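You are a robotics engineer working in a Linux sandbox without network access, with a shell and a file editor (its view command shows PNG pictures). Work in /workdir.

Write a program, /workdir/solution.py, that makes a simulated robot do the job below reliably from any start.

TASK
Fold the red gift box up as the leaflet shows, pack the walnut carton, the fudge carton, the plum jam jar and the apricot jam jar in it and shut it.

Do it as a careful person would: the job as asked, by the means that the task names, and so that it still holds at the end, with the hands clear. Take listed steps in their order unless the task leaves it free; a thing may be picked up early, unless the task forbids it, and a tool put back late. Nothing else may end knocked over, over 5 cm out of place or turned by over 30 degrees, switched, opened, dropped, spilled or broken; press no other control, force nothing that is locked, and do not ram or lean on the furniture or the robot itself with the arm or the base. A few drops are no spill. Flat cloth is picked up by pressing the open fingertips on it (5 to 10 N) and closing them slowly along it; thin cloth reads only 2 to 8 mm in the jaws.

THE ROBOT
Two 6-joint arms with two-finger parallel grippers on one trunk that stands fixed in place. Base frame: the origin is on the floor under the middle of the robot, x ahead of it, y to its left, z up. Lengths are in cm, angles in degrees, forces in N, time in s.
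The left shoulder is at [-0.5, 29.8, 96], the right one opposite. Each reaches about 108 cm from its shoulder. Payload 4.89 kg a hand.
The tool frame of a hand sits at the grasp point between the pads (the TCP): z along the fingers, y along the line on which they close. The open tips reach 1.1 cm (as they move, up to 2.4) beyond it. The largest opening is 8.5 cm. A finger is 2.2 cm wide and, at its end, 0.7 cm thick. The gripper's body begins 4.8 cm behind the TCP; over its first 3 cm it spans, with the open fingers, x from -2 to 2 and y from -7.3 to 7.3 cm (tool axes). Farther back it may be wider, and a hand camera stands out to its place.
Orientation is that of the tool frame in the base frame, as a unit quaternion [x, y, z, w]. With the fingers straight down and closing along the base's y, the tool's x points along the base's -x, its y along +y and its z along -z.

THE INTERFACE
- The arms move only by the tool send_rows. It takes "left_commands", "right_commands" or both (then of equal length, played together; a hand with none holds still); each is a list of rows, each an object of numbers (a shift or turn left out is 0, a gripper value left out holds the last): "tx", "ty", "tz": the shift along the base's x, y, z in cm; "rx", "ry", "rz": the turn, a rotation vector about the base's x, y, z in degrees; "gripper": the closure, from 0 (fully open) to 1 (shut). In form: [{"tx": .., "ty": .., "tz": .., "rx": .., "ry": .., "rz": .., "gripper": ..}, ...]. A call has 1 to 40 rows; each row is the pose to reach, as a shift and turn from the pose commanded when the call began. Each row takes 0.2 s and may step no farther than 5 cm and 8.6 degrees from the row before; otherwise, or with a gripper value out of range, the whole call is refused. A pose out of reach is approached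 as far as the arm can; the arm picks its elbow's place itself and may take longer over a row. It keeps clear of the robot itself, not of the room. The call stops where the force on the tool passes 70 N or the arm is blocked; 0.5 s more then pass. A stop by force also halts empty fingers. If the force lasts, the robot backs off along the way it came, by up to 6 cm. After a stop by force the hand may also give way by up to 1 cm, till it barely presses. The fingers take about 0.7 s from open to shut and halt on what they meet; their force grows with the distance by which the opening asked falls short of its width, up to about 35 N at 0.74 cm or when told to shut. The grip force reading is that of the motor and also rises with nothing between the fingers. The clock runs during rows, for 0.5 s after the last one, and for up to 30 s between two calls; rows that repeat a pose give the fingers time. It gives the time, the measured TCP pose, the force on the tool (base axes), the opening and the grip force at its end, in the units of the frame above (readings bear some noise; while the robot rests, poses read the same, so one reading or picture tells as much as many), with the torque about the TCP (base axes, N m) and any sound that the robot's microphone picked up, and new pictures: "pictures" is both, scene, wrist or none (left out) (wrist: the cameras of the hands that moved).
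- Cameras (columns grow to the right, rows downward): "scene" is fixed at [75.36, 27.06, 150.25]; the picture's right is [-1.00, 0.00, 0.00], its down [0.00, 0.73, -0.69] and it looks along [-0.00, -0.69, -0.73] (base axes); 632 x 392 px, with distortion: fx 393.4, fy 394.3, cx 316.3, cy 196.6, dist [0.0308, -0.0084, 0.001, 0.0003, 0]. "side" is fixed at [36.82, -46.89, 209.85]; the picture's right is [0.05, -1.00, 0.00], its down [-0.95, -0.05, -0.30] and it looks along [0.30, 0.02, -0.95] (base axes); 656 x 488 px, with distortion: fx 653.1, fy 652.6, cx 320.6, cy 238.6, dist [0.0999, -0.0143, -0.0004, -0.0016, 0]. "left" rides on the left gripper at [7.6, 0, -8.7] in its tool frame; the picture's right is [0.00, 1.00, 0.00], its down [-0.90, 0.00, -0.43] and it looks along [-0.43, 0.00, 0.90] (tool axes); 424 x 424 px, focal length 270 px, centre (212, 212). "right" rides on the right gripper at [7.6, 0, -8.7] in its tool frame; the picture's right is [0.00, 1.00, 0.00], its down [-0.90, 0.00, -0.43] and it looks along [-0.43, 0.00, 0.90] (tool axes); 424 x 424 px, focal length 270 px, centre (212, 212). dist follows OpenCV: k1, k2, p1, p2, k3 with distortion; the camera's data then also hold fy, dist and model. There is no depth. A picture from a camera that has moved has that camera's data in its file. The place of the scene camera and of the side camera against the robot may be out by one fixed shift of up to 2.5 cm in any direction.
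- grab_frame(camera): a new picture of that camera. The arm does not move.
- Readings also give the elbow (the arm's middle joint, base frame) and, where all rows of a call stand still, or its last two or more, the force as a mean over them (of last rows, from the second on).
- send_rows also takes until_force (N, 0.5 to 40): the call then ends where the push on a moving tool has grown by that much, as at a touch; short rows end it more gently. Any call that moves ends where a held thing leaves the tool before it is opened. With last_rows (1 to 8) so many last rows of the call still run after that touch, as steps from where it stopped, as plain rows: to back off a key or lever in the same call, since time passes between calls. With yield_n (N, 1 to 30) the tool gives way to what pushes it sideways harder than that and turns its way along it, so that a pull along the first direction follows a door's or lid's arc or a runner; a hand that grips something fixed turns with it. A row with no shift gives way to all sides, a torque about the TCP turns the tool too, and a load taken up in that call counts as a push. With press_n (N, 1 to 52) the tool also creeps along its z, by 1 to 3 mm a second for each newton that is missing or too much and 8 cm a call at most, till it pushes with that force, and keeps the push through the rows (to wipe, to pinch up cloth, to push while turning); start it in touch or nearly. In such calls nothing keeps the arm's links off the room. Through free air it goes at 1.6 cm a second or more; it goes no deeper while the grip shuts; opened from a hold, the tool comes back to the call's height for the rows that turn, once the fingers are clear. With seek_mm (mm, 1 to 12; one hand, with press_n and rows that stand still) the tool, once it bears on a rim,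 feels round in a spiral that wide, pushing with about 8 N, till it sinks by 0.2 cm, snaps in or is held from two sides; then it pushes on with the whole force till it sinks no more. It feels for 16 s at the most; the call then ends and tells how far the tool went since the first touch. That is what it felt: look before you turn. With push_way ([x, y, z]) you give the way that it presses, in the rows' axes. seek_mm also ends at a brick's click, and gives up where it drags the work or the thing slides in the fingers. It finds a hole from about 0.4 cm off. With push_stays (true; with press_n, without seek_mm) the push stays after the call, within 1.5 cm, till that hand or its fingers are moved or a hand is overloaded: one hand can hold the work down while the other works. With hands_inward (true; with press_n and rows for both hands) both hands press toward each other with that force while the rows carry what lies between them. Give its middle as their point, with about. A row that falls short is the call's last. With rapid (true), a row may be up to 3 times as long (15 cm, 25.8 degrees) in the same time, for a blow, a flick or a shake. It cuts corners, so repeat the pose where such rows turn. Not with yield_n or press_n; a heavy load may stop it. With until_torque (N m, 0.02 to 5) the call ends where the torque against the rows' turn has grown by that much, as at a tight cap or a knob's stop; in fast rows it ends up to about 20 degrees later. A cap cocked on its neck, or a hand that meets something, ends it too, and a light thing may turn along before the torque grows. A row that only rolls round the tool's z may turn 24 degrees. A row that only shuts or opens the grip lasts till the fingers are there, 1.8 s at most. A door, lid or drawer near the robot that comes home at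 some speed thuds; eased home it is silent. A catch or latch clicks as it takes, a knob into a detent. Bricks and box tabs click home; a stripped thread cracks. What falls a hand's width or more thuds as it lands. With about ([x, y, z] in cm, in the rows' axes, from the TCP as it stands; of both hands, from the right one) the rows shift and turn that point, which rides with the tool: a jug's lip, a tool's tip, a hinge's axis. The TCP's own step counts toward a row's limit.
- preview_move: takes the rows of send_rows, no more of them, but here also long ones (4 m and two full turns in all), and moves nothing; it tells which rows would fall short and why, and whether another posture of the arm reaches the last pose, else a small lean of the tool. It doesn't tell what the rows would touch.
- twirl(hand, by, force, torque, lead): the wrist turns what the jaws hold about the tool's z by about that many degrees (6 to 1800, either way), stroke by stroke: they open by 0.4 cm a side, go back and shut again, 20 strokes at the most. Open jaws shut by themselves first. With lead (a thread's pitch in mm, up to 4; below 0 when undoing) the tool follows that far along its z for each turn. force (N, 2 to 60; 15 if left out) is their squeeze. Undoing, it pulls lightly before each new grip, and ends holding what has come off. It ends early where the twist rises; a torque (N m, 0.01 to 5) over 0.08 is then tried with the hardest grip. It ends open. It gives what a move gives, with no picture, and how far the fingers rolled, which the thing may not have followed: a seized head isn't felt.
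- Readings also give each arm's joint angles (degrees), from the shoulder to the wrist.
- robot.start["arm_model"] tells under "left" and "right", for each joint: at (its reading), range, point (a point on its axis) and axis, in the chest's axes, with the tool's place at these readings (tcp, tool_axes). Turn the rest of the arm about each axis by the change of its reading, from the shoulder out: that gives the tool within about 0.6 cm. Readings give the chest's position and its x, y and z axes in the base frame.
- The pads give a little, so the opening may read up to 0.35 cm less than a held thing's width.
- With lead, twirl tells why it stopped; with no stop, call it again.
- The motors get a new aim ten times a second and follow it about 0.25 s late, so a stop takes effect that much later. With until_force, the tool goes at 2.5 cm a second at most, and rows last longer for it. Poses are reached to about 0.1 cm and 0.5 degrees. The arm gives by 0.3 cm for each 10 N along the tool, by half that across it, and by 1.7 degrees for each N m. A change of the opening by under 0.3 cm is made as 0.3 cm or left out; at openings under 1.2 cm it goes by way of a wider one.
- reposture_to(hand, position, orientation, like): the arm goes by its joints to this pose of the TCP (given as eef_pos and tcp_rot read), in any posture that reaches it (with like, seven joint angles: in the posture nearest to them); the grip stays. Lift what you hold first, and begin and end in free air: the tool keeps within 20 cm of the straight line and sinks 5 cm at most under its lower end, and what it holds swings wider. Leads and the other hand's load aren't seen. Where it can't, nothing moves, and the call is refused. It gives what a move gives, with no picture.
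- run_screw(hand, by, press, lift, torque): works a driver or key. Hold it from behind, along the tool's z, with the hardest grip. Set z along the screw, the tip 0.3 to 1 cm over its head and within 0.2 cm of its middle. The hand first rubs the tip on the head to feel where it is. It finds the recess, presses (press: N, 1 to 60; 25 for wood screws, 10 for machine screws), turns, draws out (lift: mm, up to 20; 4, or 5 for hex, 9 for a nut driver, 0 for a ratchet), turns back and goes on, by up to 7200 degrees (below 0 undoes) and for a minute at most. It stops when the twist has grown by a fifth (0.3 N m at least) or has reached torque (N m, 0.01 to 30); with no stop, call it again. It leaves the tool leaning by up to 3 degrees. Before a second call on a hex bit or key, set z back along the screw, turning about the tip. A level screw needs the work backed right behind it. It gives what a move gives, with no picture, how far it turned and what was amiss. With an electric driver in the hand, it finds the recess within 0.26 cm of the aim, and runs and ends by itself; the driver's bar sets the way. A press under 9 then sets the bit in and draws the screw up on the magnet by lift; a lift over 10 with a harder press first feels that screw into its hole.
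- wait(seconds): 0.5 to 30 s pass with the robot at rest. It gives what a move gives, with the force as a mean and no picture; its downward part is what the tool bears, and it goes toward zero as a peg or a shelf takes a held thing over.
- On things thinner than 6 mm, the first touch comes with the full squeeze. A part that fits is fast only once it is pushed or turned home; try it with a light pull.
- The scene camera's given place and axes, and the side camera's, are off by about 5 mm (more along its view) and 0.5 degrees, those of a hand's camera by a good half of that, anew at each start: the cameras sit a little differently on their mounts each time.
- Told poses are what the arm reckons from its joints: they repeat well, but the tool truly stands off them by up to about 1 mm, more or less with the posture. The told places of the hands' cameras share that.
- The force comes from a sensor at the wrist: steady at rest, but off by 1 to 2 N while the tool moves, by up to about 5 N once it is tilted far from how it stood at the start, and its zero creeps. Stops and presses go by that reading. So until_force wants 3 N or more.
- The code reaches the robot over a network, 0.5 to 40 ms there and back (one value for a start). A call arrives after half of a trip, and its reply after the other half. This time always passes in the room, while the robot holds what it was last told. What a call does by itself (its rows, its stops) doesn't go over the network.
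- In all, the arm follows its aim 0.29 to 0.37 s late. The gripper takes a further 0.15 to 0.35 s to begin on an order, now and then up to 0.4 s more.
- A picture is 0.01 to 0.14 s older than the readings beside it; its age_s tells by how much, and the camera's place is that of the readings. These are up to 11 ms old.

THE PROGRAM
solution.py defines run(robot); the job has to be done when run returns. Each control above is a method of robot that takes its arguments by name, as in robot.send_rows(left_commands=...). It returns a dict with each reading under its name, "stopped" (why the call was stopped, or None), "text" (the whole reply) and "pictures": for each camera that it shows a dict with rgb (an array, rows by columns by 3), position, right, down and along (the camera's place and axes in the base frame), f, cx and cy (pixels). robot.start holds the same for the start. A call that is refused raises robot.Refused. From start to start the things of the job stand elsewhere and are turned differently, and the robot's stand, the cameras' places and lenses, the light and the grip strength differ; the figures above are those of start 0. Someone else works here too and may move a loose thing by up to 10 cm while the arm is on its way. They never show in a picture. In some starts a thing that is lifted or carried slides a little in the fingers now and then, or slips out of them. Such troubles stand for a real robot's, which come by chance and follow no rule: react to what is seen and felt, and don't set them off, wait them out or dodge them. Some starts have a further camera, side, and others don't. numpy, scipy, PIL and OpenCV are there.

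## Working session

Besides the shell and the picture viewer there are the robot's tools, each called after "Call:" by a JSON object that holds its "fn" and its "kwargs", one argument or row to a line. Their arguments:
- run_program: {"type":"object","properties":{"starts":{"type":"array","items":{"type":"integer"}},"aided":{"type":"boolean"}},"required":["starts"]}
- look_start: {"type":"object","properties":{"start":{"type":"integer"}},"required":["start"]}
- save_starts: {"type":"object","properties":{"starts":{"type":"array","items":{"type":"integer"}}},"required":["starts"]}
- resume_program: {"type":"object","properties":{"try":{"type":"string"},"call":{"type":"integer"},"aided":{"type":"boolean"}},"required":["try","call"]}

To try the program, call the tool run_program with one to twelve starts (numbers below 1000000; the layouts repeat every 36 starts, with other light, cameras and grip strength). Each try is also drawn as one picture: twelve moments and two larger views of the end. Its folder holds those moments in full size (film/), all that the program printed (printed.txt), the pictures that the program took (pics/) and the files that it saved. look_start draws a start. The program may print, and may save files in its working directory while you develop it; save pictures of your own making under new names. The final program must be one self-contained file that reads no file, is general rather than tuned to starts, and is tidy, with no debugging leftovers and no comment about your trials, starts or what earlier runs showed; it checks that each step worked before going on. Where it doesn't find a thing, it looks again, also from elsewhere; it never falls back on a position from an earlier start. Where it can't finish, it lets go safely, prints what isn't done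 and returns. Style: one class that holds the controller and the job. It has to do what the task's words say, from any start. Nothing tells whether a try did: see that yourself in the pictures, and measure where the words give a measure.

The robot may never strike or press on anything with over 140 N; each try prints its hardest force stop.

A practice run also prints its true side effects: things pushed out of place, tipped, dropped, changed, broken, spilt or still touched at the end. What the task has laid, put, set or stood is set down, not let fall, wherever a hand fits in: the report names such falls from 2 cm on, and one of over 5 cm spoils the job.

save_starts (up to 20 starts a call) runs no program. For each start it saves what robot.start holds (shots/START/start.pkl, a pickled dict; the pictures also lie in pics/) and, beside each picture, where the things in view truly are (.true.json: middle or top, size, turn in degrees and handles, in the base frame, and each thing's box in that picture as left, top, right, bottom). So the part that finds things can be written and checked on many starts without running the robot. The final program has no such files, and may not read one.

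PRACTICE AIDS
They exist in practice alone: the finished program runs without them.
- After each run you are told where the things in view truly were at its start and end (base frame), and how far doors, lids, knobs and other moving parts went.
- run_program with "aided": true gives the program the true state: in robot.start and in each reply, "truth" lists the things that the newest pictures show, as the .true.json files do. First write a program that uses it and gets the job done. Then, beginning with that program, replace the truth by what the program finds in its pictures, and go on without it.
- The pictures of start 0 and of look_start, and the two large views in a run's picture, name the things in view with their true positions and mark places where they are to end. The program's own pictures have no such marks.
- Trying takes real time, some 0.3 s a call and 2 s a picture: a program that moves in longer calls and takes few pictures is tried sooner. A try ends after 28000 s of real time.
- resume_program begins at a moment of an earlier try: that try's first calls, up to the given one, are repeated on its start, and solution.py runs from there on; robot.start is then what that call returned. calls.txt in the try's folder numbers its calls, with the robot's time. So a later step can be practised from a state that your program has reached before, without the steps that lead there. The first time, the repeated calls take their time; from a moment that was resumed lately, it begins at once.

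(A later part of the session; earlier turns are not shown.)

Call:
{"fn": "resume_program", "kwargs": {
  "try": "054_start44",
  "call": 302,
  "aided": true
}}

```text
start 44: the program ran to its end; ended at 564 s after 40 calls; force stops 0; side effects: gift right side is still touched; gift right roll is still touched; gift right inner is still touched; gift front is still touched; gift left front ear is still touched; gift lid is still touched; picture: runs/057_start44/film.png
truly, at the start (base frame, cm): red gift box middle [73.9, -27.1, 74.1], turned -86.0 degrees; walnut carton middle [95.7, -5.0, 75.1], turned -100.0 degrees; red gift box inside top [74.3, -27.1, 74.3], turned -86.0 degrees; fudge carton middle [90.4, -54.8, 75.1], turned -83.0 degrees; plum jam jar middle [87.0, 1.2, 76.0], turned -74.0 degrees; apricot jam jar middle [84.7, -65.2, 76.0], turned -66.0 degrees; red gift box right front ear middle [65.4, -39.9, 74.1], turned to -0.0 degrees (shut 90.0, open 0.0); red gift box front wall middle [64.5, -27.7, 74.1], turned to 0.0 degrees (shut 90.0, open 0.0); red gift box right wall top middle [75.0, -43.8, 74.1], turned to 0.0 degrees (shut 90.0, open 0.0); red gift box right outer wall middle [74.8, -40.2, 74.1], turned to 0.0 degrees (shut 90.0, open 0.0); red gift box right inner wall middle [75.2, -47.4, 74.1], turned to 0.0 degrees (shut 90.0, open 0.0); jar lid middle [72.5, 12.0, 75.3], turned 0.0 degrees; red gift box left inner wall middle [72.6, -6.8, 74.1], turned to 0.0 degrees (shut 90.0, open 0.0); red gift box left front ear middle [63.8, -15.5, 74.1], turned to -0.0 degrees (shut 90.0, open 0.0); red gift box left wall top middle [72.8, -10.3, 74.1], turned to 0.0 degrees (shut 90.0, open 0.0); red gift box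 right back ear middle [84.0, -38.7, 74.1], turned to 0.0 degrees (shut 90.0, open 0.0)
truly, at the end (base frame, cm): red gift box middle [69.0, -23.3, 74.1], turned -90.0 degrees; walnut carton middle [64.9, -69.0, 75.1], turned -90.0 degrees; red gift box inside top [69.4, -23.3, 74.3], turned -90.0 degrees; fudge carton middle [90.4, -54.8, 75.1], turned -83.0 degrees; plum jam jar middle [65.2, -77.9, 76.0], turned -100.0 degrees; apricot jam jar middle [84.7, -65.2, 76.0], turned -66.0 degrees; red gift box right inner wall middle [68.9, -32.5, 77.6], turned to 99.9 degrees (shut 90.0, open 0.0); red gift box right outer wall middle [68.9, -33.2, 77.5], turned to 89.7 degrees (shut 90.0, open 0.0); red gift box right wall top middle [68.9, -32.8, 80.8], turned to 80.4 degrees (shut 90.0, open 0.0); red gift box left front ear middle [65.6, -13.7, 77.4], turned to 87.9 degrees (shut 90.0, open 0.0); red gift box right back ear middle [72.6, -32.9, 77.5], turned to 89.5 degrees (shut 90.0, open 0.0); red gift box left outer wall middle [69.0, -11.4, 76.7], turned to 50.8 degrees (shut 90.0, open 0.0); red gift box right front ear middle [65.5, -32.8, 77.4], turned to 89.6 degrees (shut 90.0, open 0.0); red gift box left back ear middle [72.7, -13.7, 77.5], turned to 87.2 degrees (shut 90.0, open 0.0); red gift box left wall top middle [69.0, -9.1, 79.5], turned to 0.4 degrees (shut 90.0, open 0.0); red gift box left inner wall middle [69.0, -7.5, 82.7], turned to 13.8 degrees (shut 90.0, open 0.0)
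truly, parts that move: red gift box right front ear turns from 90 (shut) to 0 (open) degrees: -0 at the start, -0 to 111.2 on the way, 89.6 at the end; red gift box front wall turns from 90 (shut) to 0 (open) degrees: 0 at the start, 0 to 92.2 on the way, 92.2 at the end; red gift box right wall top turns from 90 (shut) to 0 (open) degrees: 0 at the start, 0 to 80.4 on the way, 80.4 at the end; red gift box right outer wall turns from 90 (shut) to 0 (open) degrees: 0 at the start, 0 to 102.7 on the way, 89.7 at the end; red gift box right inner wall turns from 90 (shut) to 0 (open) degrees: 0 at the start, 0 to 119 on the way, 99.9 at the end; red gift box left inner wall turns from 90 (shut) to 0 (open) degrees: 0 at the start, 0 to 27 on the way, 13.8 at the end; red gift box left front ear turns from 90 (shut) to 0 (open) degrees: -0 at the start, -0 to 113.7 on the way, 87.9 at the end; red gift box left wall top turns from 90 (shut) to 0 (open) degrees: 0 at the start, -5.2 to 8 on the way, 0.4 at the end
```

```bash
cd /workdir && cut -c1-220 runs/057_start44/log.txt | sed -E 's/ (l[a-z]+|t|rw)=[-0-9.]+//g'
```

```text
#300 533s   .  r[6] [ 69.   -48.38  91.99] F[-1.5 -0.4 -2.7] g0.0 (lF[-2. -0. 28.]) 
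#301 535s   .  r[6] [ 68.96 -48.39  79.22] F[-1.3 -0.3 -2.8] g0.0 (lF[-3.  0. 30.]) 
#302 537s   .  r[8] [ 69.11 -41.92  81.75] F[-0.3 -0.3 -2.7] g0.0 (lF[-2. -0. 29.]) 
#303 539s   .  r[9] [ 69.21 -35.73  81.39] F[-0.7 -2.9 -3.4] g5.28 (lF[-3.  1. 29.]) 
#305 539s PEEK (90, 5, 17, 1.5) ([68.5, -23.5, 74.2], -2.0, 0) rbe=89.7 rfe=89.6 riw=21.2 row=90.1 rr=5.3
#306 541s   .  r[5] [ 69.26 -34.01  82.35] F[-1.1 -4.6 -0.2] g3.48 (lF[-3.  0. 30.]) 
#308 541s PEEK (91, 50, 20, 1.7) ([68.5, -23.5, 74.2], -2.0, 0) rbe=90.0 rfe=90.0 riw=37.6 row=90.4 rr=33.0
#309 543s   .  r[8] [ 69.32 -32.28  82.18] F[-0.5 -8.   5.1] g3.32 (lF[ 2. -1. 28.]) 
#311 543s PEEK (91, 88, 25, 2.5) ([68.5, -23.5, 74.1], -2.0, 0) rbe=90.0 rfe=90.0 riw=46.9 row=90.4 rr=65.1
#312 546s   .  r[5] [ 69.4  -31.67  79.44] F[ -1.5 -15.1  10.8] g3.68 (lF[ 3.  0. 30.]) 
#314 546s PEEK (91, 88, 52, 5.3) ([68.6, -23.5, 74.1], -2.0, 0) rbe=90.0 rfe=90.0 riw=80.8 row=90.4 rr=63.8
#315 547s   .  r[2] [ 69.25 -32.18  78.47] F[ -1.7 -12.1   2.2] g2.64 (lF[ 3.  1. 29.]) STOP stopped in row 2 (right hand): the held thing left the tool; the commanded pose is now the
#315 547s LEFT-TOOL
#316 549s   . {'press_n': 30, 'push_stays': True} l[7] [ 68.81 -14.07  81.06] F[ 0.8  2.7 31.1] g7.6 (rF[ -1. -13.   3.]) 
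#317 550s   .  r[1] [ 69.27 -32.18  78.47] F[ -2.6 -13.6   7. ] g2.6 (lF[ 1.  3. 31.]) 
#319 550s PEEK (91, 74, 90, 5.3) ([68.6, -23.4, 74.1], -2.0, 0) rbe=90.0 rfe=90.0 riw=96.9 row=90.4 rr=63.8
#320 551s   .  r[1] [ 69.29 -32.64  78.5 ] F[  0.2 -13.7   4.1] g1.64 (lF[ 1.  3. 31.]) 
#322 551s PEEK (91, 78, 96, 5.0) ([68.5, -23.4, 74.1], -2.0, 0) rbe=90.0 rfe=90.0 riw=107.7 row=90.4 rr=63.7
#323 553s   .  r[5] [ 69.08 -32.66  78.43] F[ 1.6 -1.5  0.6] g1.4 (lF[-0.  4. 29.]) STOP stopped in row 4 (right hand): the held thing left the tool; the commanded pose is now the
#323 553s LEFT-TOOL
#324 556s   . {'press_n': 30, 'push_stays': True} l[7] [ 68.7  -14.05  80.63] F[ 1.   1.8 27.9] g7.68 
#325 557s   .  r[2] [ 69.   -32.77  78.75] F[-1.1  2.8 -0.2] g1.32 (lF[ 1.  1. 30.]) 
#327 557s PEEK leaned ([68.9, -23.4, 74.1], 0.0, 0) rbe=89.8 rfe=89.8 riw=113.2 row=90.3 rr=61.8
#328 558s   .  r[1] [ 69.01 -32.94  78.7 ] F[-0.2 -1.8 -0.2] g0.92 (lF[ 1.  1. 30.]) 
#330 558s PEEK shut ([68.9, -23.4, 74.1], 0.0, 0) rbe=89.9 rfe=89.9 riw=117.9 row=90.3 rr=61.9
#331 560s   .  r[1] [ 69.04 -32.93  78.7 ] F[-0.7  1.2 -1.2] g0.96 (lF[ 1.  2. 30.]) 
#331 560s 2.3
#333 560s PEEK closed ([68.9, -23.4, 74.2], 0.0, 0) rbe=90.0 rfe=90.0 riw=119.0 row=90.4 rr=60.4
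#334 562s   . {'press_n': 8} r[7] [ 69.05 -32.92  77.96] F[0.8 0.1 3. ] g0.96 (lF[-8.  3. 29.]) 
#334 562s 2.1
#336 562s PEEK press 8 ([69.0, -23.3, 74.1], 0.0, 0) rbe=90.0 rfe=90.0 riw=118.5 row=90.4 rr=61.1
#337 564s   . {'press_n': 20} r[7] [ 69.04 -32.9   77.67] F[-1.2  0.6 20. ] g0.96 (lF[-3. -0. 26.])  TEXT heard: click, click
#337 564s 2.8
#339 564s PEEK press 20 ([69.0, -23.3, 74.1], 0.0, 0) rbe=89.5 rfe=89.6 riw=99.9 row=89.7 rr=80.4
```

```bash
cd /workdir; ls; wc -l src/*; cat src/a_head.py src/b_motion.py
```

```text
__pycache__
dev
dev_aided_backup
pics
runs
shots
solution.py
src
start0
tools
view
  127 src/a_head.py
  152 src/b_motion.py
  305 src/c_vision.py
  582 src/d_job.py
   74 src/z_debug.py
 1240 total
"""Folds the red gift box, packs two cartons and two jam jars in it and shuts it.

Lengths are in cm, angles in degrees, forces in N. The box has its own frame: its origin is
on the table under the middle of the bottom, u runs toward the lid, v to the left and w up.
"""
import math
import re

import cv2
import numpy as np
from scipy.optimize import least_squares
from scipy.spatial.transform import Rotation

LEFT, RIGHT = 'left', 'right'
HANDS = (LEFT, RIGHT)
SIDE = {LEFT: 1, RIGHT: -1}
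OTHER = {LEFT: RIGHT, RIGHT: LEFT}
X, Y, Z = np.eye(3)
DOWN = np.diag([-1.0, 1.0, -1.0])

STILL = (None,)
OPEN, SHUT = 8.52, 0.0

TIP = 2.42                                  # the shut fingertips beyond the TCP
FINGER = 1.1                                # half a finger's width
SIDE_STIFFNESS = 66.0                       # N per cm, across the tool
CAMERA_AT = np.array([7.6, 0.0, -8.7])      # a hand's camera in its tool frame
CAMERA_AXES = Rotation.from_euler('zy', [90, -25.5], degrees=True).as_matrix()

TABLE = 74.0
CARD = 0.27
HALF = CARD / 2
WORK_PLACE = dict(x=68.0, y=-23.0, yaw=0.0)  # where both arms reach all of the blank
TRAY_PLACE = dict(x=73.0, y=-22.0, yaw=0.0)  # where both have room in front of the lid
STAND_BY = {LEFT: np.array([55.0, 25.0, 104.0]), RIGHT: np.array([58.0, -55.0, 104.0])}
SHELF = [np.array([x, y], float) for y in (-78, -69) for x in (65, 74, 83)]  # spots for goods that are in the way

# Sights that cover the table: the camera's place, the point it looks at and its roll.
SURVEY = [
    ((66, -50, 116), (86, -52, TABLE), 0),
    ((78, -24, 116), (80, -42, TABLE), -75),
    ((66, -18, 114), (92, -12, TABLE), 0),
    ((68, -42, 116), (80, -15, TABLE), 75),
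    ((68, -32, 116), (86, -32, TABLE), 0),
]

# Where the hands' cameras go, from the middle of the box, to see its flaps.
BLANK_EYES = {LEFT: (-6, 20, 38), RIGHT: (-6, -20, 38)}
TRAY_EYES = {LEFT: (-12, 20, 40), RIGHT: (-12, -20, 40)}
LID_EYES = {LEFT: (-7, 26, 33), RIGHT: (-20, -8, 34)}


def vec(*values):
    return np.array(values, float)


def unit(v):
    return np.asarray(v, float) / np.linalg.norm(v)


def heading(angle):
    return vec(math.cos(math.radians(angle)), math.sin(math.radians(angle)))


def turn(axis, angle):
    """Rotation matrix about an axis."""
    return cv2.Rodrigues(unit(axis) * math.radians(angle))[0]


def tool_axes(fingers, closing):
    """Tool orientation from the direction of the fingers and the line on which they close."""
    z = unit(fingers)
    y = unit(closing - z * (closing @ z))
    return np.column_stack([np.cross(y, z), y, z])


def tip_length(gap):
    """How far the fingertips reach beyond the TCP at an opening."""
    return math.sqrt(5.7 ** 2 - (gap / 2 - 0.55) ** 2) - 3.25


def closure(gap):
    return float(np.interp(gap, [0, 2.08, 4.28, 6.4, 8.52], [1, 0.75, 0.5, 0.25, 0]))


def cutting_plan():
    """The flat blank: panel -> (parent, point on the crease, outward direction, outline)."""
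    def mirror(points):
        return points + [(u, -v) for u, v in points[::-1]]

    plan = {
        'bottom': (None, None, None, mirror([(-6.15, 9.8), (6.15, 9.8)])),
        'front wall': ('bottom', (-6.15, 0), (-1, 0), mirror([(-6.15, 9.5), (-12.7, 9.5)])),
        'back wall': ('bottom', (6.15, 0), (1, 0), mirror([(6.15, 9.5), (12.7, 9.5)])),
        'lid': ('back wall', (12.7, 0), (1, 0), mirror([(12.7, 8.7), (24.7, 8.7)])),
        'tuck': ('lid', (24.7, 0), (1, 0), mirror([(24.7, 8.2), (28.6, 8.2), (30.0, 7.6), (30.6, 6.2)])),
    }
    ear = [(6.4, 9.5), (12.45, 9.5), (12.25, 12.7), (10.9, 15.15), (6.4, 15.15)]
    wing = [(12.9, 8.7), (13.7, 10.7), (15.65, 12.7), (18.1, 14.35), (21.9, 14.35), (24.0, 8.7)]
    for hand, s in SIDE.items():
        for name, parent, crease, outline in (
                ('front ear', 'front wall', 9.5, [(-u, v) for u, v in ear]),
                ('back ear', 'back wall', 9.5, ear),
                ('outer wall', 'bottom', 9.8, [(-6.25, 9.8), (6.25, 9.8), (6.25, 16.43), (-6.25, 16.43)]),
                ('rim', f'{hand} outer wall', 16.43, [(-6.25, 16.43), (6.25, 16.43), (6.25, 17.12), (-6.25, 17.12)]),
                ('inner wall', f'{hand} rim', 17.12, [(-5.8, 17.12), (5.8, 17.12), (5.55, 23.45), (-5.55, 23.45)]),
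                ('wing', 'lid', 8.7, wing)):
            plan[f'{hand} {name}'] = (parent, (0, crease * s), (0, s), [(u, v * s) for u, v in outline])
    return plan


PANELS = cutting_plan()
FLAPS = [name for name in PANELS if name != 'bottom']
TRAY = [name for name in FLAPS if name.split()[-1] in ('wall', 'ear', 'rim')]
PLACE = ['x', 'y', 'yaw']

# name -> (range of hues, least saturations to try, size, height at which the colour begins)
GOODS = {
    'walnut carton': ((80, 170), (0.2, 0.13, 0.08), (7.5, 4.5, 2.2), 0.0),
    'fudge carton': ((31, 65), (0.45, 0.36, 0.28), (7.5, 4.5, 2.2), 0.0),
    'plum jam jar': ((250, 310), (0.28, 0.18), (4.2, 4.2, 4.1), 3.1),
    'apricot jam jar': ((13, 35), (0.6, 0.5, 0.4), (4.2, 4.2, 4.1), 2.4),
}
PACKED_AT = dict(zip(GOODS, ((0.4, 5.2), (0.4, -5.2), (2.8, 0.0), (-2.0, 0.0))))  # (u, v) in the box


class GiftBoxPacker:
    """Arm control, sight and the job. A step that goes wrong raises RuntimeError."""

    def __init__(self, robot):
        self.robot = robot
        self.reply = robot.start
        self.aims = {hand: self.pose(hand) for hand in HANDS}
        self.mounts = {hand: np.zeros(6) for hand in HANDS}
        self.box = None
        self.locked = {}
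        self.goods = {}
        self.pressing = {}
        self.carrying = False
        self.heard = ''

    # ------------------------------------------------------------ arms

    def pose(self, hand):
        return vec(*self.reply[f'{hand}_eef_pos']), Rotation.from_quat(self.reply[f'{hand}_tcp_rot']).as_matrix()

    def force(self, hand):
        return vec(*self.reply[f'{hand}_contact_force'])

    def gap(self, hand):
        return self.reply[f'{hand}_finger_gap']

    def interpolate(self, ways, step, twist):
        """Cuts waypoints (position, axes, opening; None keeps the last) into rows, in time for all hands."""
        poses = {hand: [(*self.aims[hand], None)] for hand in ways}
        for targets in zip(*ways.values()):
            legs = []
            for hand, target in zip(ways, targets):
                position, axes, gap = (*target, None, None)[:3]
                start, start_axes, _ = poses[hand][-1]
                shift = np.zeros(3) if position is None else position - start
                spin = np.zeros(3) if axes is None else Rotation.from_matrix(axes @ start_axes.T).as_rotvec()
                legs.append((hand, start, start_axes, shift, spin, gap))
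            count = max(math.ceil(max(np.linalg.norm(shift) / step, np.degrees(np.linalg.norm(spin)) / twist, 1) - 1e-6)
                        for _, _, _, shift, spin, _ in legs)
            for hand, start, start_axes, shift, spin, gap in legs:
                poses[hand] += [(start + shift * k / count, cv2.Rodrigues(spin * k / count)[0] @ start_axes, gap)
                                for k in range(1, count + 1)]
        return {hand: way[1:] for hand, way in poses.items()}

    def row(self, hand, position, axes, gap=None):
        start, start_axes = self.aims[hand]
        spin = Rotation.from_matrix(axes @ start_axes.T).as_rotvec(degrees=True)
        row = dict(zip(('tx', 'ty', 'tz', 'rx', 'ry', 'rz'), map(float, (*(position - start), *spin))))
        return row if gap is None else {**row, 'gripper': closure(gap)}

    def play(self, ways, step=4.0, twist=8.0, **options):
        """Moves hands through their waypoints together. True if it ended early at a touch."""
        poses = self.interpolate(ways, step, twist)
        self.pressing = {hand: force for hand, force in self.pressing.items() if hand not in ways}
        part = {hand: way[:36] for hand, way in poses.items()}
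        self.reply = self.robot.send_rows(
            **{f'{hand}_commands': [self.row(hand, *pose) for pose in way] for hand, way in part.items()}, **options)
        stopped, text = self.reply['stopped'], self.reply['text']
        self.heard += ' '.join(re.findall(r'heard: .*', text))
        short = 'out of reach' in text
        for hand, way in part.items():
            self.aims[hand] = self.pose(hand) if stopped or short or 'press_n' in options else way[-1][:2]
        done = 36
        if short:
            raise RuntimeError('a pose was out of reach')
        if stopped and 'left the tool' in stopped:
            if self.carrying:
                raise RuntimeError('the load slipped out of the fingers')
            done = int(re.search(r'row (\d+)', stopped).group(1))
            poses = {hand: way if done < len(way) else way + way[-1:] for hand, way in poses.items()}
            for hand, force in list(self.pressing.items()):
                self.hold_down(hand, force)
        elif stopped and 'changed by' in stopped:
            return True
        elif stopped:
            raise RuntimeError('the arm met something')
        rest = {hand: way[done:] for hand, way in poses.items()}
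        return all(rest.values()) and self.play(rest, step, twist, **options)

    def move(self, hand, *way, **options):
        return self.play({hand: way}, **options)

    def grip(self, hand, gap):
        self.move(hand, (None, None, gap))

    def reach(self, targets, **options):
        """Moves through free air to {hand: (position, axes[, opening])} and makes sure of arriving."""
        self.play({hand: [target, STILL] for hand, target in targets.items()}, **options)
        for _ in range(4):
            poses = {hand: self.pose(hand) for hand in targets}
            late = {hand: target for hand, target in targets.items()
                    if np.linalg.norm(poses[hand][0] - target[0]) > 0.12
                    or Rotation.from_matrix(poses[hand][1] @ target[1].T).magnitude() > math.radians(0.8)}
            if not late:
                return
            if any(np.linalg.norm(self.force(hand)) > 12 for hand in late):
                raise RuntimeError('the arm met something')
            self.play({hand: [STILL] * 3 for hand in late})
            self.aims.update({hand: self.pose(hand) for hand in late})
            self.play({hand: [target, STILL] for hand, target in late.items()})
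        if any(np.linalg.norm(self.pose(hand)[0] - target[0]) > 0.4 for hand, target in targets.items()):
            raise RuntimeError('the arm did not arrive')

    def rise(self, hand, height):
        position = self.aims[hand][0]
        if position[2] < TABLE + height - 0.1:
            self.move(hand, (vec(*position[:2], TABLE + height),))

    def travel(self, hand, position, axes, gap=None, height=14):
        """Up to a height over the table, across, and straight down to a pose."""
        self.rise(hand, height)
        self.reach({hand: (vec(*position[:2], max(position[2], TABLE + height)), axes, gap)})
        self.reach({hand: (position, axes)}, step=3.0)

    def back_off(self, hand, distance):
        position, axes = self.aims[hand]
        self.move(hand, (position - distance * axes[:, 2],))

    def press_down(self, hand, force, rows=7, **options):
        self.move(hand, *[STILL] * rows, press_n=force, push_way=[0, 0, -1], **options)

    def hold_down(self, hand, force):
        """Presses down and keeps the push while the other hand works."""
        self.press_down(hand, force, push_stays=True)
        self.pressing[hand] = force

    def bear_on(self, hand, way, force, travel):
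        """Inches sideways till the hand pushes with about that force; False if it meets nothing."""
        unloaded, start = self.force(hand), self.aims[hand][0]
        while (self.aims[hand][0] - start) @ way < travel:
            missing = force - (unloaded - self.force(hand)) @ way
            if missing < 0.15 * force:
                return True
            self.move(hand, (self.aims[hand][0] + way * (missing / SIDE_STIFFNESS + 0.02),), STILL)
        return False

    def lift_off(self, hand, height=14):
        """Ends a press and takes the hand up."""
        self.move(hand, (self.aims[hand][0] + 1.5 * Z,), STILL)
        self.aims[hand] = self.pose(hand)
        self.rise(hand, height)

    def stand_by(self, hand):
        """Takes a hand out of the other one's way."""
        self.rise(hand, 24)
        self.reach({hand: (STAND_BY[hand], DOWN, OPEN)})

    def can_reach(self, hand, *poses):
        text = self.robot.preview_move(**{f'{hand}_commands': [self.row(hand, *pose) for pose in poses]})['text']
        return 'short by' not in text

    def dwell(self, seconds):
        self.reply = self.robot.wait(seconds=seconds)
```

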